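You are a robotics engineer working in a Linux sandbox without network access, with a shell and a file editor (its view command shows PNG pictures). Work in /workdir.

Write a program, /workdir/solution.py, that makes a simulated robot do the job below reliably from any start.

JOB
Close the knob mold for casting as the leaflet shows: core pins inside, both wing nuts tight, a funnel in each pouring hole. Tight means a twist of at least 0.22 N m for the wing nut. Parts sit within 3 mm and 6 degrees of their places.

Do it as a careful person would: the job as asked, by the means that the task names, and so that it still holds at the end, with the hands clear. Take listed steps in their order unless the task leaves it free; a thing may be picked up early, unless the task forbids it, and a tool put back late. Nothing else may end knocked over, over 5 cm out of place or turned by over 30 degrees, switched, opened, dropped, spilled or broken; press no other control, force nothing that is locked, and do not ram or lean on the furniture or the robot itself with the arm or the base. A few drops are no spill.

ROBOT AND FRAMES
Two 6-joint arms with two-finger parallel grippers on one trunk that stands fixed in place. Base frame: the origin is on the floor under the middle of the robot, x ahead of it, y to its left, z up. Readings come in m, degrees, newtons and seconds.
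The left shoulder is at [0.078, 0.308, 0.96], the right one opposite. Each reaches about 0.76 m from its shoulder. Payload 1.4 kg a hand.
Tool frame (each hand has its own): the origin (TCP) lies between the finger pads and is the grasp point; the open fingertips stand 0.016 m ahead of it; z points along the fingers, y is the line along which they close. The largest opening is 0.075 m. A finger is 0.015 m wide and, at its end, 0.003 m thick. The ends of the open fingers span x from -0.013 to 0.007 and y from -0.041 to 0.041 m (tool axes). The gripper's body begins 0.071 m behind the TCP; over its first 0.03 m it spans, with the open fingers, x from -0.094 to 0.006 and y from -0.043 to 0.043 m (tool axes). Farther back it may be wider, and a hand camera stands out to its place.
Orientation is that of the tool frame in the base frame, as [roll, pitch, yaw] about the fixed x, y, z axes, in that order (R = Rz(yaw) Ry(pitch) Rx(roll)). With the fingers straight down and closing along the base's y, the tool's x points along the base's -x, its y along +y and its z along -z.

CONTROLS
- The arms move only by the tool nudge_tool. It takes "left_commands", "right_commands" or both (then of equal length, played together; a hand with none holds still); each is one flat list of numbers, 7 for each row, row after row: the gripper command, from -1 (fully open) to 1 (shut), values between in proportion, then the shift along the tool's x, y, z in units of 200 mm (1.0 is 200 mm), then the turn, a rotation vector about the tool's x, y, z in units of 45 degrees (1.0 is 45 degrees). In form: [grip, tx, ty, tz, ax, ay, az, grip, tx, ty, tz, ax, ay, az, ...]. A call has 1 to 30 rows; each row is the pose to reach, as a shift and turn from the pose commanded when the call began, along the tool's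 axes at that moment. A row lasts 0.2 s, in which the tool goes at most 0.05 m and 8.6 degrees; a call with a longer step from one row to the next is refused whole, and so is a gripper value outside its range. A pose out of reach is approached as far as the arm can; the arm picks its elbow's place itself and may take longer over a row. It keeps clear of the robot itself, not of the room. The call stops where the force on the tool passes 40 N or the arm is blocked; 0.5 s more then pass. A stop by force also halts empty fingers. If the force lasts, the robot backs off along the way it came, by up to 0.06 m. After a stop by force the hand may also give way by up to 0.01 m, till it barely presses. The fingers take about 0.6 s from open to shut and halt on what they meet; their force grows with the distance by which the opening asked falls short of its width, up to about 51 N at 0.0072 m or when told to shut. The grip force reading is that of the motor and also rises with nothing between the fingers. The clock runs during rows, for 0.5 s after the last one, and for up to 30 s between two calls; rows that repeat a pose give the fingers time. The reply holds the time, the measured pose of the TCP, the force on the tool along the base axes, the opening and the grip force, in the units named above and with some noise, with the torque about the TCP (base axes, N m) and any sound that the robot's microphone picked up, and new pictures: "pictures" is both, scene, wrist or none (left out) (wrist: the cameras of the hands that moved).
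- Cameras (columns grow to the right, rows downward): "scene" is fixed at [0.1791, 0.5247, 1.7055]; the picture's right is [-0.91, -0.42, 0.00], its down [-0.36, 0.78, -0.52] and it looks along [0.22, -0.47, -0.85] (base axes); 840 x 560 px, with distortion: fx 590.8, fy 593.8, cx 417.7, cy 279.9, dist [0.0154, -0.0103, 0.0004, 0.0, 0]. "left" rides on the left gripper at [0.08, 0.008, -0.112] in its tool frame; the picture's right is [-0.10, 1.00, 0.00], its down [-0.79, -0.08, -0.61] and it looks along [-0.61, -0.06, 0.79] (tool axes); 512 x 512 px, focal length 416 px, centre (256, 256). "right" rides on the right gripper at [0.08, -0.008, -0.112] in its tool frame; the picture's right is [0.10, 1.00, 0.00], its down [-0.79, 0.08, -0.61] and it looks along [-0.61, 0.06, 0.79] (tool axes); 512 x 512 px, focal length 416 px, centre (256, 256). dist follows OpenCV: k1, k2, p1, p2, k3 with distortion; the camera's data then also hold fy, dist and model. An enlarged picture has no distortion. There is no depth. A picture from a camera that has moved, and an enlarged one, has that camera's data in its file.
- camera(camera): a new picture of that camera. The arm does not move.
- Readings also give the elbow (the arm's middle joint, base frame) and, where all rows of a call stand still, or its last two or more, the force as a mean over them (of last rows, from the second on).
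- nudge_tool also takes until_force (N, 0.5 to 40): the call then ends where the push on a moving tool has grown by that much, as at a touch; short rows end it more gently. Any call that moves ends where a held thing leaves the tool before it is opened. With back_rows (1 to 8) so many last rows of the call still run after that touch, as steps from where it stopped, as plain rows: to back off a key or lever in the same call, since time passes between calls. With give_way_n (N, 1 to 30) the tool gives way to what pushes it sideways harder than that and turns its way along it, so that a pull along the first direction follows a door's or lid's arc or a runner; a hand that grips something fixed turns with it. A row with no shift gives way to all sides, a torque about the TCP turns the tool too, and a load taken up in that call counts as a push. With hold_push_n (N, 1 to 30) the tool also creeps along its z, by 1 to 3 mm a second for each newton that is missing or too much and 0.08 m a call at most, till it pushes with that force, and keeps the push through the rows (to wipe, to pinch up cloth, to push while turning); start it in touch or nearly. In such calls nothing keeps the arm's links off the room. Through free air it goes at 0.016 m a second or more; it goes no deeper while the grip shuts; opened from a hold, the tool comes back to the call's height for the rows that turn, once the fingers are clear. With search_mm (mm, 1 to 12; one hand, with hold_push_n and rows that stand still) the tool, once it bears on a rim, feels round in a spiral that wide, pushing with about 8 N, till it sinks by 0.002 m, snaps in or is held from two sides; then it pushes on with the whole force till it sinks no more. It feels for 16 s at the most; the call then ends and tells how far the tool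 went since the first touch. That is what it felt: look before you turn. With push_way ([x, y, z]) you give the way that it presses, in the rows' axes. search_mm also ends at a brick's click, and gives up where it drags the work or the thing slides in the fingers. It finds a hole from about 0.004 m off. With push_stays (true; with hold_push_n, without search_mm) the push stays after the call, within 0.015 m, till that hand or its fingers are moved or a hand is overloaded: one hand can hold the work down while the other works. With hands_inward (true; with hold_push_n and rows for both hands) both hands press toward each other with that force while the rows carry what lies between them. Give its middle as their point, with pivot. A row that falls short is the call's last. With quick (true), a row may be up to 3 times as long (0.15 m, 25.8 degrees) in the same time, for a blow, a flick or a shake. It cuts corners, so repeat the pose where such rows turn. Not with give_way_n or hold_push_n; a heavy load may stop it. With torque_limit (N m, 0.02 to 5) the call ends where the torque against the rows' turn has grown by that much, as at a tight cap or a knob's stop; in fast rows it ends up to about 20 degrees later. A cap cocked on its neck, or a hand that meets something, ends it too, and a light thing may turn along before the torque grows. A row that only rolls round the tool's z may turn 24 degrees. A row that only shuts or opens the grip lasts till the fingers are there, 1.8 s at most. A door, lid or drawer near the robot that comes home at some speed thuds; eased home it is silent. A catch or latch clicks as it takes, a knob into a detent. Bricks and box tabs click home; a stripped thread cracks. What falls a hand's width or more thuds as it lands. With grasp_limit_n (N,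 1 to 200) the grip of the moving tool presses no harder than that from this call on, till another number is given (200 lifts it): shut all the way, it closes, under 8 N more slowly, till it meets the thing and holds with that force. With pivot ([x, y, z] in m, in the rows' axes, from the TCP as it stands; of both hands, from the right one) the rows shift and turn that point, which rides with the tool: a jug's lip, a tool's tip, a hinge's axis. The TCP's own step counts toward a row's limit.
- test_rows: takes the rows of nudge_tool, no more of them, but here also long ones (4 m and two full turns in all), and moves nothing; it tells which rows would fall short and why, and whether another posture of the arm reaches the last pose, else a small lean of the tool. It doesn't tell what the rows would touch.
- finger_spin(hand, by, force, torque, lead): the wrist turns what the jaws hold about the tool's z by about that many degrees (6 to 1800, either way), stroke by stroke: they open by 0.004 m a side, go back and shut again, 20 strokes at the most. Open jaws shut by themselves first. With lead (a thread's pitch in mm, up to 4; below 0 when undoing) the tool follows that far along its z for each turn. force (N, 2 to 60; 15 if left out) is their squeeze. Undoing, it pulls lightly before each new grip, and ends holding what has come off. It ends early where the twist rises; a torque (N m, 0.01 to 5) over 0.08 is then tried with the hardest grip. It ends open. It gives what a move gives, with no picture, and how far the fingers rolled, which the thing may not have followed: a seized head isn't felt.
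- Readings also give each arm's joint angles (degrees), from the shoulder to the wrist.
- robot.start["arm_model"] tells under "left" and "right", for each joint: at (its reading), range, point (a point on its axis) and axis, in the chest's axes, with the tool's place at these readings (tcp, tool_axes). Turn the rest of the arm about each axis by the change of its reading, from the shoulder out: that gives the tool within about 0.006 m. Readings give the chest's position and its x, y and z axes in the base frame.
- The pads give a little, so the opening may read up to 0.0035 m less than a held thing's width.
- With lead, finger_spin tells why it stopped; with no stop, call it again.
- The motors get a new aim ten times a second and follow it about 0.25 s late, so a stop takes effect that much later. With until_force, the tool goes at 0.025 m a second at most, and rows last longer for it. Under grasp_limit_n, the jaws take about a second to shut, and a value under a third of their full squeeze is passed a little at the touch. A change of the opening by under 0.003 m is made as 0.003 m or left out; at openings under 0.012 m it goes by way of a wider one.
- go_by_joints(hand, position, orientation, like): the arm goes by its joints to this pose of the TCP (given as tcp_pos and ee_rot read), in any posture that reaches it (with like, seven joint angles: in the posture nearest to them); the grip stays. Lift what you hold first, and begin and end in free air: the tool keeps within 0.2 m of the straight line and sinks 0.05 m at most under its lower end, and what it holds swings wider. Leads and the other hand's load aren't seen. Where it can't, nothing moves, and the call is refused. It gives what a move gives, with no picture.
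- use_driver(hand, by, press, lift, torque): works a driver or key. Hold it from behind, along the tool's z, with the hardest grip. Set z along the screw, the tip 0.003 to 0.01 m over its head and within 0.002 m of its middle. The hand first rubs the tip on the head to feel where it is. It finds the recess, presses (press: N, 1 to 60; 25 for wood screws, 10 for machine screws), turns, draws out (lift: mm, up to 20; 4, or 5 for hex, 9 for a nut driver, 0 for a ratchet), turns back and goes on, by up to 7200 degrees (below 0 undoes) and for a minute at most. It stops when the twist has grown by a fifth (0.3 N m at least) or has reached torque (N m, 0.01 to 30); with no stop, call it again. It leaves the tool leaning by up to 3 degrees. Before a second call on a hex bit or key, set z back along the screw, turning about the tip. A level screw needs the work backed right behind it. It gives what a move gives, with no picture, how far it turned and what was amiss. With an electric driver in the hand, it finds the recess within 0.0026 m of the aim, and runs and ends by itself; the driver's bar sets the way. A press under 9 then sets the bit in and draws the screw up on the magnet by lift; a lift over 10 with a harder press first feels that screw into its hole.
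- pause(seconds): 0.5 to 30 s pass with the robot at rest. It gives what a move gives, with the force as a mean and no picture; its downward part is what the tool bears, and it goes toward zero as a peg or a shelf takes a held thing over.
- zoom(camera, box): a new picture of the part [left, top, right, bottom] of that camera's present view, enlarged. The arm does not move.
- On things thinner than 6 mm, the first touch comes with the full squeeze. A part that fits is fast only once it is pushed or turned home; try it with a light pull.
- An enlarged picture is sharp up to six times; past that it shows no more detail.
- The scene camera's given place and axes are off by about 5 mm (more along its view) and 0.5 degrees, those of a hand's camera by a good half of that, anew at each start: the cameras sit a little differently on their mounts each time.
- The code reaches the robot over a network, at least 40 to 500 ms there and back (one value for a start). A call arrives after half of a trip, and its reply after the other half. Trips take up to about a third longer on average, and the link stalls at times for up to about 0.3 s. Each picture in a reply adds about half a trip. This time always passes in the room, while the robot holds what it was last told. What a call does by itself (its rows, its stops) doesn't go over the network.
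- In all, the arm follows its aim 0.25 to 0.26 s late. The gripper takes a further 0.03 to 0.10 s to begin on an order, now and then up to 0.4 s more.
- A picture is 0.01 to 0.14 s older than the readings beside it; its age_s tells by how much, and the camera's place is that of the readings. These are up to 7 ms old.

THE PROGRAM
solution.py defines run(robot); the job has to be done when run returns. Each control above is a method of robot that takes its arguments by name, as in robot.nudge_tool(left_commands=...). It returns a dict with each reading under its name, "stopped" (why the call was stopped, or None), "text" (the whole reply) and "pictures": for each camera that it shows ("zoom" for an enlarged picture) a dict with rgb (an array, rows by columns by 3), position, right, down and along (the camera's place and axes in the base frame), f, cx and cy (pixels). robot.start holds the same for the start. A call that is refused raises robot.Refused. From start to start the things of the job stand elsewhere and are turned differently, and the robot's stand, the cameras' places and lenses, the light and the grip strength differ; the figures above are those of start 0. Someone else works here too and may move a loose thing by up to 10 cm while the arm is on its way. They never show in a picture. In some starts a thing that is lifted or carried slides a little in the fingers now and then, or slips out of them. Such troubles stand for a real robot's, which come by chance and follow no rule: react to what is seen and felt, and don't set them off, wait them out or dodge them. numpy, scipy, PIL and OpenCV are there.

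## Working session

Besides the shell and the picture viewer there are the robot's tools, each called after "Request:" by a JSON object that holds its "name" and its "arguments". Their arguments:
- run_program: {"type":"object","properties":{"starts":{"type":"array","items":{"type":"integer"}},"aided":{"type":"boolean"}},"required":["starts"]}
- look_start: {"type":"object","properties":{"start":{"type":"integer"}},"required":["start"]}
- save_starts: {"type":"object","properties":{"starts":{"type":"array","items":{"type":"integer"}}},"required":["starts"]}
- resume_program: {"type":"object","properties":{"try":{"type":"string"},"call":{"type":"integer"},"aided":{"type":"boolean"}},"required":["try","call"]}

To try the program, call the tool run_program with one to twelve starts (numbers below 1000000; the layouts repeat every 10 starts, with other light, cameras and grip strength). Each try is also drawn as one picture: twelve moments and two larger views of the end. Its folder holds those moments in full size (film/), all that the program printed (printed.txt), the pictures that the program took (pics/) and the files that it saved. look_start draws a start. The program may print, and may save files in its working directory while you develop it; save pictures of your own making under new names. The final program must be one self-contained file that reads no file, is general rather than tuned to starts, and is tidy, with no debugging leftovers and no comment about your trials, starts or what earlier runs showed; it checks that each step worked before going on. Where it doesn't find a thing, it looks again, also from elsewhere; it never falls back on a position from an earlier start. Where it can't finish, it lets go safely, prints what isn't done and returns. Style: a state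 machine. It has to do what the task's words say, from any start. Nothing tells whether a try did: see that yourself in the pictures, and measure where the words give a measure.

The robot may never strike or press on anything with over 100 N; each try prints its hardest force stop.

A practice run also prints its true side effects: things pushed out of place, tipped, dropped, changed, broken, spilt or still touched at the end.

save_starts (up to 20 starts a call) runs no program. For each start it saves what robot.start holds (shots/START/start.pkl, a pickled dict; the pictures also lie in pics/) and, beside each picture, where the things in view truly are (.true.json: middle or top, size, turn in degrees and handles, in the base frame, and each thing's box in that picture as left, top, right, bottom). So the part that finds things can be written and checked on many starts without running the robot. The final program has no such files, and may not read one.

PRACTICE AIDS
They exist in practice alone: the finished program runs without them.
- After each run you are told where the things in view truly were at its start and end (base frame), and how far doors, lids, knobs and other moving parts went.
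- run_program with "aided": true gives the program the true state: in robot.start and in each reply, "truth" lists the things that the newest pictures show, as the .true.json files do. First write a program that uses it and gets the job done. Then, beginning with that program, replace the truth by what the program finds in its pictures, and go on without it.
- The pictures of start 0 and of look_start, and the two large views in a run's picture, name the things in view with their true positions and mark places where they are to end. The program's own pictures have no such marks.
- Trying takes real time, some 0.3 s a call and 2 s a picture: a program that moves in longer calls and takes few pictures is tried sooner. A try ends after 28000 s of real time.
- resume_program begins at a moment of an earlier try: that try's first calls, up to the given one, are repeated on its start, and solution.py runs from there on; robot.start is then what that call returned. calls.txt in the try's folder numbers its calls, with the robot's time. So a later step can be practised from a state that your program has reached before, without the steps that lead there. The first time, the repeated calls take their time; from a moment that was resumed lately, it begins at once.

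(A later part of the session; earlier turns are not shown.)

```bash
cd /workdir; cat src/k_cell.py src/l_find.py
```

```text
# ---------------------------------------------------------------- the two arms at the table

def note(*words):
    pass


def trace(tag, view, items):
    pass


class Cell:
    """Both arms and all that is known to stand on the table; moves the arms clear of it."""

    def __init__(self, robot):
        self.robot = robot
        self.arms = [Arm(robot, hand) for hand in ('left', 'right')]
        self.base, self.board, self.leaflet = (Thing(kind, shift(0.38, 0.1, MAT_Z)) for kind in (BASE, BOARD, LEAFLET))
        self.things = [self.base, self.board, self.leaflet]
        self.place_board(self.board.pose)
        self.sightings = []
        self.working = set(self.arms)

    def relief(self, *without, more=()):
        held = [arm.load[0] for arm in self.arms if arm.load]
        return Relief([t for t in (*self.things, *more) if t not in without and t not in held], self.board.pose)

    def missing(self):
        """The kinds of which a part is still to be found."""
        return [kind for kind in PARTS if sum(thing.kind is kind for thing in self.things) < len(kind.seats)]

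    def screen(self, view, *without):
        """Note in a view which things may hide others."""
        view.screens = [screen for screen in view.screens if not isinstance(screen[0], Thing)] \
            + [(t, t.shape, t.pose, 0.7 * MM) for t in self.things if t not in (self.board, self.leaflet, *without)]
        return view

    # -- moving

    def route(self, arm, T, relief):
        """Joint angles that lead to a pose: up, across and down, no higher than need be."""
        points = gripper_points(round(arm.opening(), 3))[::2]
        if arm.load:
            thing, hold = arm.load
            points = np.vstack([points, apply(hold, thing.kind.corners), apply(hold, thing.kind.shape.edges[::3, :3])])
        start = arm.pose()
        low, high = arm.chain.limits
        best = None
        for lift in np.arange(0, 0.3, 0.025):
            level = min(start[2, 3], T[2, 3]) + lift
            a, b = (raised(P, max(0.0, level - P[2, 3])) for P in (start, T))
            up, down = np.clip(arm.line(start, a), low, high), np.clip(arm.line(T, b), low, high)
            count = int(np.abs(down[-1] - up[-1]).max() / (3 * DEG)) + 2
            bulge = np.sin(np.linspace(0, np.pi, count))[:, None].clip(0) ** 0.6 * (0, 1, -1.3, 0.3, 0, 0)
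            for stretch in np.arange(0, 41, 10) * DEG:
                across = np.clip(np.linspace(up[-1], down[-1], count) + stretch * bulge, low, high)
                poses = arm.pose(across)
                clear = arm.chain.clearance(across, poses)
                if clear.min() >= min(0.1, clear[0], clear[-1]):
                    break
            least = relief.gaps(poses, points)[:, 2].min()
            if best is None or least > best[0]:
                best = least, [*up[:-1], *across[::2], *down[::-1], arm.joints(T)]
            if least > 15 * MM:
                break
        return best[1]

    def move(self, arm, T, relief):
        if self.missing():
            relief.floor(MAT_Z + 0.05)
        for _ in range(3):
            stopped = arm.play(arm.lead(self.route(arm, T, relief)))
            if not stopped or norm(gap(arm.pose(), T)[:3]) < 8 * MM:
                return
            arm.glide(raised(arm.pose(), 0.03))
            if stopped != 'out of reach':
                break
        raise Setback('the arm was stopped on its way')

    def travel(self, arm, T, relief=None):
        """Take an arm to a pose, with the other one out of the way."""
        for other in self.working - {arm}:
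            self.park(other)
        self.working.add(arm)
        self.move(arm, T, relief or self.relief())

    def park(self, arm):
        foot = arm.chain.foot
        y = np.clip(self.board.pose[1, 3] + 0.45 * np.sign(foot[1]), foot[1] - 0.15, foot[1] + 0.15)
        out = unit((0.19, y - foot[1], 0))
        T = shift(*(foot[:2] + 0.23 * out[:2]), 0.97) @ tool_turn(heading(out) / DEG)
        self.move(arm, T, self.relief())
        self.working.discard(arm)

    # -- looking

    def outlooks(self, arm, target, distances, relief, pixel=(0, -0.2)):
        """Poses of the tool from which its camera has a point in view."""
        way = arm.mount[:3, :3] @ unit((*pixel, 1))
        poses = np.array([shift(*target) @ tool_turn(yaw, pitch, roll) @ shift(*-(arm.mount[:3, 3] + distance * way))
                          for yaw in range(-180, 180, 20) for pitch in range(-30, 31, 15) for roll in (-25, 0, 25)
                          for distance in distances])
        poses = poses[arm.room(poses) > 8 * DEG]
        points = gripper_points(0.075)[::2]
        return poses[relief.gaps(poses, points)[:, 2] > 30 * MM]

    def sight_base(self, view, starts, radius):
        """The base's pose as one picture has it, or None."""
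        fits = []
        for _ in range(2):
            fits += [fit_pose([view], BASE.shape, T, spread(15, 4), 6 * MM)
                     for _, T in search_pose(view, BASE.shape, starts, radius, level=False, keep=4)]
            fit = max(fits, key=lambda f: f.support * min(f.count, 350), default=None)
            note('sight', fit and (round(fit.support, 2), fit.count))
            if fit is None or fit.support > 0.85:
                break
            starts, radius = [fit.pose @ turn(EZ, angle * DEG) for angle in range(-6, 7, 2)], 0.02
        return fit.pose if fit and fit.support > 0.72 and fit.count > 200 else None

    def place_board(self, T):
        """Note where the board lies; till it is measured, the leaflet is taken to lean right behind it."""
        self.board.pose = frame(rot(EZ * wrap(heading(T[:3, 0]), np.pi)), (*T[:2, 3], MAT_Z))
        self.leaflet.pose = self.board.pose @ shift(0.18, 0, TABLE_Z - MAT_Z)

    def find_base(self, x, y):
        """Look for the base around a spot of the table."""
        relief = self.relief()
        relief.floor(0.88)
        arm = self.overlook(np.array([x, y, MAT_Z]), relief, 0.37)
        if arm is None:
            return False
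        view = arm.picture()
        starts = [shift(x + dx, y + dy, MAT_Z) @ turn(EZ, yaw * DEG)
                  for dx, dy in product(np.arange(-0.14, 0.15, 0.07), repeat=2) for yaw in range(0, 180, 8)]
        T = self.sight_base(view, starts, 0.045)
        if T is None:
            return False
        self.sightings = [(arm, arm.read(), inv(view.pose) @ T)]
        self.base.pose, _ = calibrate(self.arms, self.sightings, frame(levelled(T)[:3, :3], (*T[:2, 3], MAT_Z)))
        self.place_board(self.base.pose @ turn(EZ, np.pi / 2))
        return True

    def learn(self, arm):
        """Learn where an arm and its camera truly are from pictures of the base."""
        relief = self.relief()
        relief.floor(0.86)
        poses = self.outlooks(arm, self.base.middle(), (0.26, 0.34), relief)
        joints = arm.joints(poses)
        apart = np.full(len(poses), np.inf)
        views, mount, good = [], arm.mount, 0
        choice = np.abs(joints - np.median(joints, 0)).sum(1).argmin()
        while good < 7 and len(views) < good + 4:
            apart = np.minimum(apart, np.linalg.norm((joints - joints[choice]) * (2, 2, 1.5, 1, 1, 0.6), axis=1))
            self.travel(arm, poses[choice], relief)
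            views.append(arm.picture())
            turns = [self.base.pose @ turn(EZ, angle * DEG) for angle in range(-8, 9, 2)]
            T = self.sight_base(views[-1], turns, 0.05 if good < 2 else 0.025)
            if T is not None:
                self.sightings.append((arm, arm.read(), inv(views[-1].pose) @ T))
                self.base.pose, misses = calibrate(self.arms, self.sightings, self.base.pose)
                good = sum(miss < 2 and by is arm for miss, (by, _, _) in zip(misses, self.sightings))
            choice = apart.argmax()
        for view in views:
            view.pose, view.screens = mount, []
        fit = max((fit_pose(views, finger_lines(arm.opening()), shift(*start), spread(3, 0.3), 5 * MM, None, np.eye(4))
                   for start in 4 * MM * np.vstack([np.eye(3), -np.eye(3)])), key=lambda f: f.support)
        arm.mount = shift(*-fit.pose[:3, 3]) @ mount
        self.base.pose, misses = calibrate(self.arms, self.sightings, self.base.pose)
        note(arm.hand, 'mount', fit.support, gap(fit.pose, np.eye(4)), (arm.errors[:6] / DEG).round(1).tolist(), arm.errors[6:], misses.round(1).tolist())
        return good >= 4

    def overlook(self, target, relief, distance=0.3, avoid=()):
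        """Bring a camera over a point, as steeply as may be but not from the directions to avoid; returns its arm."""
        options = []
        for arm in self.arms:
            poses = self.outlooks(arm, target, (distance,), relief)
            rays = unit((poses @ arm.mount)[:, :3, 3] - target)
            cost = np.arccos(rays[:, 2]) + 0.3 * np.arccos(-poses[:, 2, 2]) + 0.15 * (arm not in self.working) \
                + 0.05 * np.abs(arm.joints(poses) - arm.read()).sum(1) + 2 * np.maximum(20 * DEG - arm.room(poses), 0)
            for eye in avoid:
                cost += 2 * np.maximum(35 * DEG - np.arccos(np.clip(rays @ unit(eye - target), -1, 1)), 0)
            if len(poses):
                options.append((cost.min(), arm, poses[cost.argmin()]))
        if not options:
            return None
        _, arm, T = min(options, key=lambda option: option[0])
        self.travel(arm, T, relief)
        return arm

    def seated(self, *kinds):
        return [thing for thing in self.things if thing.seat is not None and thing.kind in kinds]

    def free_seats(self, kind):
        """The empty places for a kind of part, lined up with the parts that it has to fit."""
        under = {thing.kind: flat(thing.seat) for thing in self.seated(PINK, TEAL, PLATE)}
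        first, second, share = {PIN: (PINK, PINK, 0), TEAL: (PINK, PINK, 0), PLATE: (BASE, TEAL, 0.4),
                                FUNNEL: (PLATE, TEAL, 0.3)}.get(kind, (BASE, BASE, 0))
        a, b = under.get(first, np.eye(4)), under.get(second, np.eye(4))
        return [moved(a, share * gap(b, a)) @ seat for seat in kind.seats
                if all(norm(gap(seat, thing.seat)[:2]) > 0.01 for thing in self.seated(kind))]

    def due(self):
        """The kind of part that the leaflet asks for next."""
        return next((kind for kind in PARTS if self.free_seats(kind)), None)

    def on_mold(self, point, margin=0.0):
        return (np.abs(apply(inv(self.base.pose), point)[:2]) < BASE.corners.max(0)[:2] + margin).all()

    def mold(self):
        """The base and all that keeps still on it, as one shape."""
        shape = Shape().join(BASE.shape, np.eye(4))
        for thing in self.seated(PINK, PIN, TEAL, PLATE, FUNNEL):
            shape.join(thing.kind.shape, thing.seat)
        return shape

    def move_base(self, T):
        self.base.pose = T
        for thing in self.seated(*PARTS):
            thing.pose = T @ thing.seat

    def spot_mold(self, views, radius=0.0, doubt=5.0):
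        """Measure where the mold stands."""
        shape, start = self.mold(), self.base.pose
        for view in views:
            self.screen(view, self.base, *self.seated(PINK, PIN, TEAL, PLATE, FUNNEL))
        prior = spread(doubt * np.array([1, 1, 0.6]), doubt * np.array([0.2, 0.2, 0.6]))
        starts = [start]
        if radius:
            turns = [start @ turn(EZ, angle * DEG) for angle in range(-6, 7, 2)]
            starts = [T for _, T in search_pose(views[0], shape, turns, radius, keep=2)]
        fit = best_of(fit_pose(views, shape, T, prior, min(3, 1 + doubt) * MM) for T in starts)
        (fit.support < 0.75 or fit.count < 150 or norm(gap(fit.pose, start)[:3]) > 2.5 * MM) and note('mold', fit.support, fit.count, gap(fit.pose, start))
        if fit.support > 0.55:
            self.move_base(fit.pose)
        for view in views:
            self.screen(view)
        return fit.support > 0.55

    def find_mold(self):
        """Look for the mold from above, where it stood and round about. Returns the arm that sees it."""
        shape, eyes, before = self.mold(), [], self.base.pose
        for _ in range(4):
            relief = self.relief()
            relief.floor(MAT_Z + 0.11)
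            arm = self.overlook(self.base.middle(), relief, 0.3, eyes)
            view = arm.picture()
            eyes.append(view.pose[:3, 3])
            if self.spot_mold([view], 0.02):
                return arm
            starts = [shift(x, y) @ before @ turn(EZ, yaw * DEG) for x, y in product((-0.07, 0, 0.07), repeat=2)
                      for yaw in range(-48, 49, 6)]
            self.screen(view, self.base, *self.seated(*PARTS))
            fit = best_of(fit_pose([view], shape, T, spread((15, 15, 3), (1, 1, 4)), 6 * MM)
                          for _, T in search_pose(view, shape, starts, 0.045, keep=4))
            if fit.support > 0.55:
                self.move_base(fit.pose)
                return arm
        raise Setback('the mold is not to be found')

    def spot_load(self, arm, view, fresh=False):
        """Measure how the thing in the fingers sits. Its distance is the least sure, so that is kept unless it slid."""
        thing, hold = arm.load
        tool = arm.pose()
        before = thing.pose = tool @ hold
        if thing.kind in (PINK, TEAL):
            thing.shape = thing.kind.shape.squeezed(min(arm.opening() / MM + 0.2, 53.3) / 56)
        prior = spread((3, 1.5, 3), (3, 5, 3), tool[:3, :3])
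        fit = fit_pose([view], thing.shape, before, prior, 2 * MM, thing)
        for pitches, rolls in ((range(-8, 9, 4), [0]), (range(-60, 61, 6), range(-18, 19, 6))):
            if fit.support < 0.75 or fresh and len(rolls) == 1:
                poses = [tool @ turn(EY, a * DEG) @ turn(EX, b * DEG) @ hold for a in pitches for b in rolls]
                if not thing.kind.small:
                    skew = rotvec(aligning(hold[:3, 1], EY * np.sign(hold[1, 1])))
                    poses += [tool @ shift(z=7 * MM) @ turn(skew, share) @ shift(z=-7 * MM) @ hold
                              for share in np.linspace(0, 1, int(norm(skew) / (2.5 * DEG)) + 1)[1:]]
                found = search_pose(view, thing.shape, poses, 8 * MM, thing, level=False, keep=3)
                fit = best_of([fit, *(fit_pose([view], thing.shape, T, prior, 3 * MM, thing) for _, T in found)])
        step = gap(fit.pose, before)
        slid = np.linalg.norm(view.project(apply(fit.pose, thing.kind.corners))
                              - view.project(apply(before, thing.kind.corners)), axis=1).mean() / view.scale(thing.middle())
        (slid > 0.5 * MM or fit.support < 0.75) and note('load', fit.support, fit.count, slid / MM, np.r_[step[:3] @ tool[:3, :3], step[3:] @ tool[:3, :3]])
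        if fit.support < 0.45:
            return False
        if fresh or slid > 0.5 * MM or not thing.kind.small:
            ray = unit(thing.middle() - view.pose[:3, 3])
            deeper = ray * np.dot(apply(fit.pose, thing.kind.middle) - thing.middle(), ray)
            thing.pose = shift(*(-0.5 * deeper * (thing.kind.small and slid < 2.5 * MM))) @ fit.pose
            arm.load = thing, inv(tool) @ thing.pose
        return True


# ---------------------------------------------------------------- finding the parts

def peaks(merit, least, apart, most):
    """The pixels of the highest peaks of a map."""
    merit, found = merit.copy(), []
    while len(found) < most and merit.max() > least:
        v, u = np.unravel_index(merit.argmax(), merit.shape)
        found.append(np.array([u, v], float))
        cv2.circle(merit, (int(u), int(v)), int(apart), 0, -1)
    return found


def recognise(view, kind, poses, radius, own=None):
    """The best fit of a resting part that has about one of the poses."""
    fits = []
    for _, T in search_pose(view, kind.shape, poses, radius, own, keep=3):
        slant = 2 if not kind.small else 0.7 if kind.round and abs(T[2, 2]) > 0.97 else 8
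        fits.append(fit_pose([view], kind.shape, T, spread((20, 20, 2 if kind.small else 4), (slant, slant, 10)), 4 * MM, own))
    fit = best_of(fits)
    for _ in range(2):
        if kind.small and 0.3 < fit.support < 0.85:
            ray = unit(apply(fit.pose, kind.middle) - view.pose[:3, 3])
            fit = best_of([fit, *(fit_pose([view], kind.shape, shift(*(ray * deeper)) @ fit.pose, spread(4, 8), 1.5 * MM, own)
                                  for deeper in (-7 * MM, 0, 7 * MM))])
    return fit


def share_seen(view, kind, fit):
    return fit.count and fit.count / len(kind.shape.contour(apply(inv(fit.pose), view.pose[:3, 3]))[0])


def colour_share(view, kind, T, colour):
    """How much of a part's body shows the colour of a kind."""
    points = apply(T, np.vstack([hull.centre + share * (hull.corners - hull.centre) for hull in kind.shape.hulls
                                 for share in (0.2, 0.4, 0.6)]))
    return colour.tinted(view.sample(view.project(points)[None])).mean()


def likely(view, kind, T):
    """Whether the colours agree: the halves have one outline, and a cavity has the circles of a pin."""
    note('   colour', kind.name, colour_share(view, kind, T, PINK if kind.small else kind))
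    return colour_share(view, kind, T, PINK) < 0.6 if kind.small else colour_share(view, kind, T, kind) > 0.3


class Finder(Cell):
    """Searches the board and the table round it."""

    AREA = (0.215, 0.39)

    def survey(self):
        """Look over the board: where it lies, where the leaflet stands and where the large parts are."""
        views, relief = [], self.relief()
        relief.floor(0.84)
        for x, y in ((-1, -3), (1, -3), (1, -1), (-1, -1), (-1, 1), (1, 1), (1, 3), (-1, 3)):
            arm = self.overlook(apply(self.board.pose, (0.09 * x, 0.09 * y, 0)), relief)
            if arm:
                views.append(self.screen(arm.picture()))
        self.study(views)

    def study(self, views):
        fit = fit_pose(views, BOARD.shape, self.board.pose, spread((10, 10, 1), (0.2, 0.2, 2)), 12 * MM)
        if fit.support > 0.4:
            self.place_board(fit.pose)
        self.find_leaflet(views)
        self.find_blocks(views)

    def find_leaflet(self, views):
        """The leaflet's lower edge is the line at which the table's colour gives way to pale paper."""
        table = self.board.pose @ shift(z=TABLE_Z - MAT_Z)
        grid = np.stack(np.mgrid[0.12:0.32:0.002, -0.4:0.4:0.005, :1], -1)[:, :, 0]
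        points, steps = apply(table, grid), []
        for view in views:
            colour = cv2.cvtColor(view.sample(view.project(points)), cv2.COLOR_RGB2HSV)[..., 1]
            seen = view.shows(points.reshape(-1, 3)).reshape(colour.shape) & (grid[..., 0] > 0.168)
            steps.append(np.where(seen & np.roll(seen, 4, 0), np.roll(colour, 4, 0) - colour, 0))
        step = np.sum(steps, 0) / np.maximum(np.count_nonzero(steps, 0), 1)
        x, y, yaw = np.mgrid[0.176:0.27:0.002, -0.15:0.151:0.01, -12:12.1:1].reshape(3, -1, 1)
        along = np.linspace(-0.21, 0.21, 43)
        merit = ndimage.map_coordinates(step, [(x + 0.004 - along * np.sin(yaw * DEG) - 0.12) / 0.002,
                                               (y + along * np.cos(yaw * DEG) + 0.4) / 0.005], order=1).mean(1)
        best = merit.argmax()
        note('leaflet', merit[best], x[best, 0], y[best, 0], yaw[best, 0])
        if merit[best] > 0.05:
            self.leaflet.pose = table @ shift(x[best, 0], y[best, 0]) @ turn(EZ, yaw[best, 0] * DEG)

    def unexplained(self, view, on_things=False):
        """The pixels that show the table's working area, or what lies on it, and nothing that is known."""
        pixels = np.stack(np.meshgrid(*(np.arange(2, n, 4) for n in view.size)), -1).reshape(-1, 2)
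        points = view.on_level(pixels, MAT_Z + 2 * MM)
        kept = view.screens
        view.screens = [screen for screen in kept if not on_things or not isinstance(screen[0], Thing)] \
            + [(t, t.shape, t.pose, 0.0) for t in (self.leaflet, self.board)[:1 if on_things else 2]]
        free = (np.abs(apply(inv(self.board.pose), points)[:, :2]) < self.AREA).all(1) & view.shows(points, border=0)
        view.screens = kept
        free = cv2.erode(np.uint8(free.reshape(view.size[::-1] // 4)), np.ones((5, 5), np.uint8))
        return cv2.resize(free, tuple(view.size), interpolation=cv2.INTER_NEAREST)

    def resting(self, kind, spot):
        """The poses that a part may have near a spot, its own seats among them."""
        seats = [self.base.pose @ seat for seat in self.free_seats(kind)] if kind is self.due() else []
        return kind.lying(spot) + [T @ twin for T in seats if norm((T[:3, 3] - spot)[:2]) < 0.025
                                   for twin in (PIN.twins[:12] if kind is NUT else [np.eye(4)])]

    def find_blocks(self, views, on_things=False):
        """Find the missing large parts by their colours and outlines."""
        relief = self.relief()
        for kind in (kind for kind in self.missing() if not kind.small):
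            leads = []
            for view in views:
                scale = view.scale(view.on_level(view.centre, MAT_Z))
                tinted = np.float32(kind.tinted(view.smooth) * self.unexplained(self.screen(view), on_things))
                merit = cv2.GaussianBlur(tinted, (0, 0), 0.02 * scale)
                leads += [(merit[int(v), int(u)], view, (u, v)) for u, v in peaks(merit, 0.3, 0.06 * scale, 3)]
            best = 0, None
            for _, view, pixel in sorted(leads, key=lambda lead: -lead[0]):
                fit = recognise(view, kind, self.resting(kind, relief.under(view, pixel)), 0.07 if kind is PLATE else 0.04)
                seen = share_seen(view, kind, fit)
                note('block', kind.name, fit.support, seen)
                if fit.support > kind.proof and seen > 0.45 and fit.support * seen > best[0] and likely(view, kind, fit.pose):
                    best = fit.support * seen, fit.pose
                if best[0] > 0.7:
                    break
            if best[0]:
                self.things.append(Thing(kind, best[1]))

    def hints(self, view, on_things=False):
        """Pixels round which unexplained edges run in many directions, as they do at a small part."""
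        size = 0.02 * view.scale(view.on_level(view.centre, MAT_Z))
        maps = np.maximum(view.edge_maps(1) - 0.2, 0) * self.unexplained(view, on_things)
        busy = np.sort([cv2.GaussianBlur(m, (0, 0), size / 3) for m in maps], axis=0)[:5].mean(0) * size
        return [(busy[int(v), int(u)], (u, v)) for u, v in peaks(busy, 0.15, 1.25 * size, 6)]

    def identify(self, view, kind, spot):
        radius = 0.03 if kind is FUNNEL else 0.018
        fit = recognise(view, kind, self.resting(kind, spot), radius)
        return fit if fit.support > 0.75 else best_of([fit, recognise(view, kind, kind.tumbled(spot), radius)])

    def examine(self, arm, spot, merit=0):
        """See in an enlarged picture whether a missing small part lies at a spot."""
        view = self.screen(arm.picture(spot + 0.04 * np.array(list(product((-1, 1), (-1, 1), (0, 1))))))
        fits = {kind: recognise(view, kind, self.resting(kind, spot), 0.03 if kind is FUNNEL else 0.018) for kind in (FUNNEL, NUT, PIN) if kind in self.missing()}
        note('examine', (spot / MM).round().tolist(), merit, [(k.name[-3:], round(f.support, 2), f.count, round(share_seen(view, k, f), 1), round(tilt(f.pose) / DEG)) for k, f in fits.items()])
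        trace('examine', view, [(k.shape, f.pose) for k, f in fits.items() if f.support > 0.5])
        for kind, fit in fits.items():
            found = Thing(kind, fit.pose)
            apart = all(norm(found.middle() - thing.middle()) > 0.018 for thing in self.things if thing.kind.small)
            if fit.support > kind.proof and share_seen(view, kind, fit) > 0.5 and apart and likely(view, kind, fit.pose):
                self.things.append(found)
                return True
        return False

    def search(self, around=None, views=36):
        """Look for the missing parts, nearest a place first, and again from other sides."""
        spots = apply(self.board.pose, list(product(*(np.arange(0.015 - half, half, 0.02) for half in self.AREA), [0.01])))
        spots = spots[spots[:, 0] > STAND_X + 0.03]
        near = np.exp(-0.5 * (np.linalg.norm(spots[:, None] - spots, axis=-1) / 0.06) ** 2)
        weight = np.ones(len(spots)) if around is None else np.exp(-np.linalg.norm((spots - around)[:, :2], axis=1) / 0.08)
        looks, eyes = np.zeros(len(spots)), []
        for _ in range(views):
            if not self.missing():
                break
            relief = self.relief()
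            aim = (near @ (weight * 0.05 ** looks)).argmax()
            target, again = spots[aim], looks[aim]
            looks += 0.3 * near[aim]
            arm = self.overlook(target, relief, avoid=[eye for at, eye in eyes if norm(at - target) < 0.08])
            if arm is None:
                continue
            view = self.screen(arm.picture())
            trace('search', view, [])
            eyes.append((target, view.pose[:3, 3]))
            for on_things in (False, True)[:1 + (around is not None and norm((target - around)[:2]) < 0.1)]:
                self.find_blocks([view], on_things)
                for merit, pixel in self.hints(self.screen(view), on_things):
                    spot = relief.under(view, pixel)
                    at = np.linalg.norm((spots - spot)[:, :2], axis=1).argmin()
                    fresh = looks[at] < again + 1.1 and merit > 0.75 * 0.4 ** int(looks[at])
                    if fresh and any(kind.small for kind in self.missing()) \
                            and self.unexplained(self.screen(view), on_things)[int(pixel[1]), int(pixel[0])]:
                        if not self.examine(arm, spot, merit) and merit > 1.3 and looks[at] < 1:
                            weight[at] *= 400
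            looks += view.shows(spots, border=25)

    def spot(self, arm, thing, radius):
        """Look at a resting thing from where the hand is, and note where it lies."""
        view = self.screen(arm.picture(thing.corners(radius)))
        kind, middle = thing.kind, thing.middle()
        turns = [0] if kind.round and tilt(thing.pose) < 15 * DEG else (0, -5, 5, -10, 10)
        fit = recognise(view, kind, [shift(*middle) @ turn(EZ, angle * DEG) @ shift(*-middle) @ thing.pose for angle in turns], radius, thing)
        if fit.support < 0.8:
            floor = apply(thing.pose, kind.corners)[:, 2].min()
            fit = best_of([fit, recognise(view, kind, kind.lying((*middle[:2], floor)), radius, thing)])
        note('spot', kind.name, fit.support, fit.count, gap(fit.pose, thing.pose))
        trace('spot', view, [(kind.shape, fit.pose)])
        if fit.support > 0.5:
            thing.pose = fit.pose
        return fit.support > 0.5
```

```bash
cd /workdir; cat src/e_kinds.py src/p_nuts.py
```

```text
# ---------------------------------------------------------------- how each kind of part is held and how it rests

class Grasp:
    """The tool's pose in a part's frame, the part's width there, and how far to open for it.

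    Only a final grasp may take the part to its seat. In a rough one the part turns as it likes; that needs a
    given direction of the part to point up."""

    def __init__(self, pose, width, opening, cost=0.0, final=True, up=None):
        self.pose, self.width, self.opening, self.cost, self.final = pose, width, opening, cost, final
        self.rough, self.up = up is not None, up

    def holds(self, opening):
        return (4 * MM if self.rough else self.width - 4.5 * MM) < opening < self.opening - 3 * MM


class Kind:
    """A kind of part: its shape, the turns that leave it unchanged, its grasps and its ways of resting."""

    def __init__(self, name, shape, twins):
        self.name, self.shape = name, shape
        self.twins = np.array([turn(EZ, 2 * np.pi * i / twins) for i in range(twins)])
        self.round = twins > 2
        self.corners = shape.corners()
        self.middle = (self.corners.min(0) + self.corners.max(0)) / 2
        self.small = np.ptp(self.corners, axis=0).max() < 0.06
        self.grasps, self.rests, self.seats, self.entry = [], [], [], 0.0
        self.proof, self.hues, self.saturations, self.slants = 0.75, (0, 360), (0, 1), (0,)

    def _offer(self, grasp, spare=2.0):
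        points = apply(grasp.pose, gripper_points(grasp.opening))
        if min(hull.distance(points).min() for hull in self.shape.hulls) > spare * MM:
            self.grasps.append(grasp)

    def pinched(self, closing, height, width, depths, pitches, final=70):
        """Add grasps that close along an axis at a height, with the fingertips so deep past that point.

        Those pitched by more than final degrees only serve to move the part elsewhere."""
        down = frame(np.column_stack([np.cross(closing, -EZ), closing, -EZ]), (0, 0, height * MM))
        for depth, pitch, (spare, cost) in product(depths, pitches, ((14, 0), (7, 3))):
            pose = down @ turn(EY, -pitch * DEG) @ shift(z=(depth - 14.5) * MM)
            self._offer(Grasp(pose, width * MM, (width + spare) * MM, cost + 0.25 * (max(depths) - depth),
                              abs(pitch) <= final))
        return self

    def clasped(self, width, floors, offsets, overlap):
        """Add grasps across a block, with the lowest fingertip at a floor and both so far below its top.

        Rolled and skewed ones reach farther; the block may turn in a skewed one."""
        square = product([0], range(-30, 21, 10), (0, -6, 6, -12, 12))
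        skewed = product((0, -8, 8, -16, 16), (27, 35, 42, 49), (0, -6, 6, -12, 12))
        for (yaw, pitch, roll), (rank, floor), x in product([*square, *skewed], enumerate(floors), offsets):
            opening = min(width + (13 + 0.5 * abs(yaw) if roll else 20), 75)
            open_tips, shut_tips = (np.array([[(u, side * half, 15) for u in (-6, 6)] for side in (-1, 1)]) * MM
                                    for half in (opening / 2 + 3, width / 2))
            pose = turn(EZ, yaw * DEG) @ turn(EX, roll * DEG) @ tool_turn(0, pitch) @ shift(z=-7 * MM)
            pose = shift(x * MM, 0, (floor - 0.42 * abs(roll)) * MM - apply(pose, open_tips)[..., 2].min()) @ pose
            if yaw * roll >= 0 and apply(pose, shut_tips)[..., 2].min(1).max() < self.corners[:, 2].max() - overlap * MM:
                cost = 1.5 * rank + (abs(roll) + 0.7 * abs(yaw)) / 4 + 3 * abs(x) / max(offsets)
                self._offer(Grasp(pose, width * MM, opening * MM, cost, abs(yaw) < 10), 3.5)
        return self

    def scooped(self, slant, height, yaws=range(0, 360, 15)):
        """Add rough grasps for the part lying at a slant, aimed at a height on its axis; at yaw 0 they close across that."""
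        rest = self.flattest(self.grounded(slant))
        aim = apply(rest, (0, 0, height * MM)) * (1, 1, 0)
        for yaw, pitch in product(yaws, (-20, 0, 20, 30, 35, 40, 45)):
            width = 2 * np.abs((apply(rest, self.corners) - aim) @ tool_turn(yaw + 90)[:3, 1]).max()
            pose = shift(*aim) @ shift(z=(2.5 + abs(pitch) / 15) * MM) @ tool_turn(yaw + 90, pitch) @ shift(z=-14.5 * MM)
            self._offer(Grasp(inv(rest) @ pose, width, 0.008 * np.ceil(width / 0.008 + 1), 5, False, rest[2, :3]))
        return self

    def flattest(self, T):
        """The pose of a lying part that is free to roll, rolled so that the axis it is pinched along is level."""
        if not self.small or not 25 * DEG < tilt(T) < 155 * DEG:
            return T
        side, axis = unit(np.cross(EZ, T[:3, 2])), T[:3, 2]
        pinched = frame(np.column_stack([np.cross(side, axis), side, axis]), T[:3, 3])
        return pinched if self.round else pinched @ turn(EZ, np.pi / 2)

    def equals(self, T):
        """All the poses that a part at T could be taken to have."""
        flat = self.flattest(T)
        if self.round:
            return flat @ (self.twins if flat is T else self.twins[::12])
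        roll = abs(T[2, 0] - flat[2, 0])
        return np.vstack([P @ self.twins for P in [flat] * int(roll < np.sin(30 * DEG)) + [T] * int(roll > np.sin(6 * DEG))])

    def grounded(self, slant, roll=0.0):
        """The pose of the part, slanted about the x axis, with its lowest point on the origin's level."""
        T = turn(EX, slant * DEG) @ turn(EZ, roll)
        middle = apply(T, self.middle)
        return shift(-middle[0], -middle[1], -apply(T, self.corners)[:, 2].min()) @ T

    def rests_at(self, angle, put=None):
        """Add a way of resting, and the slants at which the part may be let go to end that way."""
        self.rests.append((self.grounded(angle), [(self.grounded(a), abs(a - angle) * DEG) for a in put or (angle,)]))
        return self

    def looks(self, hues, saturations):
        self.hues, self.saturations = hues, saturations

    def lies(self, slants, proof):
        """Note the slants at which the part may be found, and how much of its lines must be seen to believe in it."""
        self.slants, self.proof = slants, proof

    def tinted(self, rgb):
        """Which pixels have the part's colour."""
        hue, saturation, value = cv2.split(cv2.cvtColor(rgb / np.float32(255), cv2.COLOR_RGB2HSV))
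        return ((hue - self.hues[0]) % 360 <= self.hues[1] - self.hues[0]) & (value > 0.12) \
            & (saturation >= self.saturations[0]) & (saturation <= self.saturations[1])

    def lying(self, spot):
        """Poses, finely enough spaced for a search, in which the part may lie on a spot."""
        poses = []
        for slant in self.slants:
            span = 360 if slant % 180 else 1 if self.round else 180
            poses += [shift(*spot) @ turn(EZ, yaw * DEG) @ self.grounded(slant)
                      for yaw in range(0, span, 12 if self.small else 4)]
        return poses

    def tumbled(self, spot):
        """Poses of all sorts, for a small part that leans on something at a spot."""
        poses = []
        for slant in np.linspace(0, 180, 10):
            rolls = 1 if self.round else max(1, round(8 * np.sin(slant * DEG)))
            for roll, yaw in product(np.arange(rolls) * np.pi / rolls, np.arange(18) * np.pi / 9):
                poses.append(shift(*spot) @ turn(EZ, yaw) @ self.grounded(slant, roll))
        return poses

    def goes_to(self, offsets, height, entry):
        """Note the part's places on the base, and how far above them it meets what guides it."""
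        self.seats, self.entry = [shift(x * MM, 0, height * MM) for x in offsets], entry * MM
        return self


PINK = Kind('pink mold half', pink_shape(), 2).clasped(56, [7], (0, -22, 22, -43, 43), 7).rests_at(0)
TEAL = Kind('teal mold half', teal_shape(), 2).clasped(56, [6], (0, -22, 22, -43, 43), 8).rests_at(0)
PLATE = Kind('clamp plate', plate_shape(), 2).clasped(50, [-4, 1], (0, -25, 25, -50, 50), 6.3).rests_at(0)
PIN = Kind('core pin', pin_shape(), 24).pinched(EY, 23.5, 12, [4, 2, 0.5], range(-120, 121, 5)).scooped(90, 15).rests_at(90)
FUNNEL = Kind('funnel', funnel_shape(), 24).pinched(EY, 39, 34, [10], range(-120, 121, 5)).scooped(70, 22.5).rests_at(70)
NUT = Kind('wing nut', nut_shape(), 2).pinched(EY, 6, 17, [4, 1], range(-30, 41, 5))
NUT.pinched(EY, 6, 17, [4], (*range(-130, -30, 10), *range(50, 131, 10)), final=-1)
NUT.pinched(EX, 17.5, 45, [5, 2], (*range(0, 90, 5), *range(90, 270, 10), *range(270, 360, 5)), final=-1)
NUT.pinched(EX, 14, 45, [3, 1], (*range(70, 131, 5), *range(-130, -69, 5)), final=-1)
NUT.scooped(90, 16, (-15, 15, 165, 195)).scooped(117, 16, (-15, 15, 165, 195))
NUT.rests_at(117, (90, 117)).rests_at(0, (0, 15, -15, 30, -30))
PINK.goes_to([0], POCKET_FLOOR, 4.2)
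PIN.goes_to([-CAVITY_X, CAVITY_X], 22.8, 10.4)
TEAL.goes_to([0], 38.7, 5.4)
PLATE.goes_to([0], 66.7, STUD_TOP - 66.7)
NUT.goes_to([-STUD_X, STUD_X], 84.0, STUD_TOP - 84.0)
FUNNEL.goes_to([-CAVITY_X, CAVITY_X], 59.8, 17.0)
PINK.looks((-65, 8), (0.08, 0.55))
TEAL.looks((150, 195), (0.28, 1))
PLATE.looks((-15, 32), (0.18, 0.7))
PIN.lies((0, 90, 180), 0.72)
NUT.lies((0, 90, 117), 0.58)
FUNNEL.lies((0, 70, 180), 0.68)
PARTS = [PINK, PIN, TEAL, PLATE, NUT, FUNNEL]      # in the leaflet's order
BASE = Kind('clamp base', base_shape(), 2)
BOARD = Kind('board', board_shape(), 1)
LEAFLET = Kind('leaflet', leaflet_shape(), 1)


# ---------------------------------------------------------------- turning the wing nuts

class Fitter(Bench):
    """Turns a nut with both fingertips, a little apart, against its wings: half a turn to a stroke."""

    ROLLS = np.arange(105, -106, -15)
    PITCH = 1.25 * MM
    LOWEST = PLATE.seats[0][2, 3] + PLATE_TOP * MM
    THREADED = NUT.seats[0][2, 3] - 3 * MM
    TWIST = 0.5         # N m; up to 0.2 of that is the friction of wrist and fingertips, and 0.22 counts as tight

    def circuit(self, arm, nut, height):
        """Poses for one stroke with the fingertips at a height, each leaning outward as far as the arm needs; None if it can't."""
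        centre = apply(self.base.pose, (*nut.seat[:2, 3], height))
        out = unit((centre - arm.chain.foot) * (1, 1, 0))
        poses = np.array([[shift(*centre) @ turn(np.cross(out, EZ), lean * DEG) @ tool_turn(heading(out) / DEG + roll)
                           @ shift(3 * MM, 0, -15 * MM) for lean in range(0, 37, 2)] for roll in self.ROLLS])
        room = np.minimum(arm.room(poses), arm.room(raised(poses, 0.02)) + 2 * DEG) / DEG
        cost = np.where(room > 4, np.maximum(9 - room, 0) + 1.2 * np.arange(poses.shape[1]), np.inf)
        return poses[np.arange(len(poses)), cost.argmin(1)] if np.isfinite(cost).any(1).all() else None

    def visit(self, nut):
        """Bring the better placed hand over a nut, and measure the nut's height and the way its wings point."""
        options = [(arm, self.circuit(arm, nut, nut.seat[2, 3] + 8 * MM)) for arm in self.arms]
        options = [(arm, poses) for arm, poses in options if poses is not None]
        if not options:
            raise Setback('a wing nut is out of reach')
        arm, poses = min(options, key=lambda option: norm(nut.pose[:2, 3] - option[0].chain.foot[:2])
                         - 0.05 * (option[0] in self.working))
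        arm.grip = 1 - 2 * 0.026 / 0.075
        self.travel(arm, raised(poses[len(poses) // 2], 0.03))
        self.spot_nut(arm, nut)
        return arm

    def spot_nut(self, arm, nut):
        """Measure a nut on its stud; returns how far it has been screwed on since it was last seen, within half a turn."""
        views = [arm.picture()]
        if not self.spot_mold(views, 0.02):
            raise Setback('the mold is not where it was')
        views.append(arm.picture(nut.corners(14 * MM)))
        self.spot_mold(views, 0, 1)
        found = search_pose(views[1], NUT.shape, [nut.pose @ turn(EZ, a * DEG) for a in range(0, 180, 8)], 4 * MM, nut, keep=3)
        fit = best_of(fit_pose(views[1:], NUT.shape, T, spread((1, 1, 1), (1, 1, 8)), 2.5 * MM, nut) for _, T in found)
        on_base = inv(self.base.pose) @ fit.pose
        ray = on_base[:3, 3] - apply(inv(self.base.pose), views[1].pose[:3, 3])
        height = on_base[2, 3] + ray[2] * np.dot(nut.seat[:2, 3] - on_base[:2, 3], ray[:2]) / max(ray[:2] @ ray[:2], 1e-3)
        note('nut', fit.support, (on_base[:3, 3] / MM).round(1).tolist(), height / MM, heading(on_base[:3, 0]) / DEG)
        trace('nut', views[1], [(NUT.shape, fit.pose), (self.mold(), self.base.pose)])
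        if fit.support < 0.45:
            if nut.seat[2, 3] > self.THREADED:
                self.lose(nut)
            raise Setback('a wing nut is not to be seen on its stud')
        turned = wrap(heading(nut.seat[:3, 0]) - heading(on_base[:3, 0]), np.pi)
        nut.seat = frame(flat(on_base)[:3, :3], (*nut.seat[:2, 3], np.clip(height, self.LOWEST, NUT.seats[0][2, 3])))
        nut.pose = self.base.pose @ nut.seat
        return turned

    def engage(self, arm, nut, height):
        """Set the fingertips down behind the wings. Returns the poses of this stroke."""
        poses = self.circuit(arm, nut, height)
        behind = [(heading(T[:3, 1]) - heading(nut.pose[:3, 0])) % np.pi for T in poses]
        poses = poses[next(i for i, angle in enumerate(behind) if 70 * DEG < angle < 112 * DEG):]
        self.travel(arm, raised(poses[0], nut.seat[2, 3] + 0.03 - height))
        arm.glide(poses[0], 12 * MM)
        return poses

    def run_down(self, arm, nut, strokes):
        """Turn a free-running nut by so many strokes. Tells whether it has met resistance."""
        height = nut.seat[2, 3] + 8 * MM
        poses = self.engage(arm, nut, height)
        for count in range(1, strokes + 1):
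            stopped = arm.play(arm.lead(arm.joints(poses[1:])), free=False, quick=True, torque_limit=0.2)
            note('stroke', count, arm.value('wrist_torque').tolist(), stopped)
            if stopped or count == strokes:
                break
            last, poses = poses[-1], self.circuit(arm, nut, height - count * self.PITCH / 2)
            back = [last @ turn(EZ, -15 * DEG), *raised(poses[-2::-2], 0.023), raised(poses[0], 0.023)]
            arm.play(arm.lead(arm.joints(np.array(back))), quick=True)
            arm.glide(poses[0], 12 * MM)
        self.disengage(arm)
        return bool(stopped)

    def tighten(self, arm, nut):
        """One stroke in small steps, with the fingertips bearing on the plate: that closes the mold and keeps it
        from sliding. Tells whether the nut came to withstand the twist."""
        poses = self.engage(arm, nut, self.LOWEST + 3 * MM)
        arm.set_opening(0.021)
        path = [moved(a, gap(b, a) * i / 8) for a, b in zip(poses, poses[1:]) for i in range(8)] + [poses[-1]]
        at, tight, log = 0, False, []
        while at < len(path) and not tight:
            arm.bear(path[at], 18)
            twist, spread_by = arm.value('wrist_torque')[2], arm.value('finger_force')
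            strayed = norm(apply(inv(path[at]) @ arm.pose(), (0, 0, 0.015))[:2])
            log.append('%.2f/%.0f/%.0f/%.0f' % (twist, spread_by, arm.value('ft_force')[2], strayed / MM))
            tight = twist > self.TWIST + 0.1 or twist > self.TWIST and spread_by > 9
            if strayed > 8 * MM and twist < 0.3:
                log.append('C')
                arm.play(arm.lead([arm.joints(raised(path[max(at - 4, 0)], MM))]), free=False)
            at += 4 if twist < 0.22 and spread_by < 4 else 2 if twist < 0.33 else 1
        note('twists', *log, gap(arm.pose(), path[min(at, len(path) - 1)]))
        self.disengage(arm)
        return tight

    @staticmethod
    def disengage(arm):
        """Take the fingers off the wings and lift them clear."""
        eased = arm.pose() @ turn(EZ, -18 * DEG)
        for _ in range(3):
            if not arm.play(arm.lead(arm.joints(np.array([eased, raised(eased, 0.015), raised(eased, 0.035)]))), free=False):
                break
```

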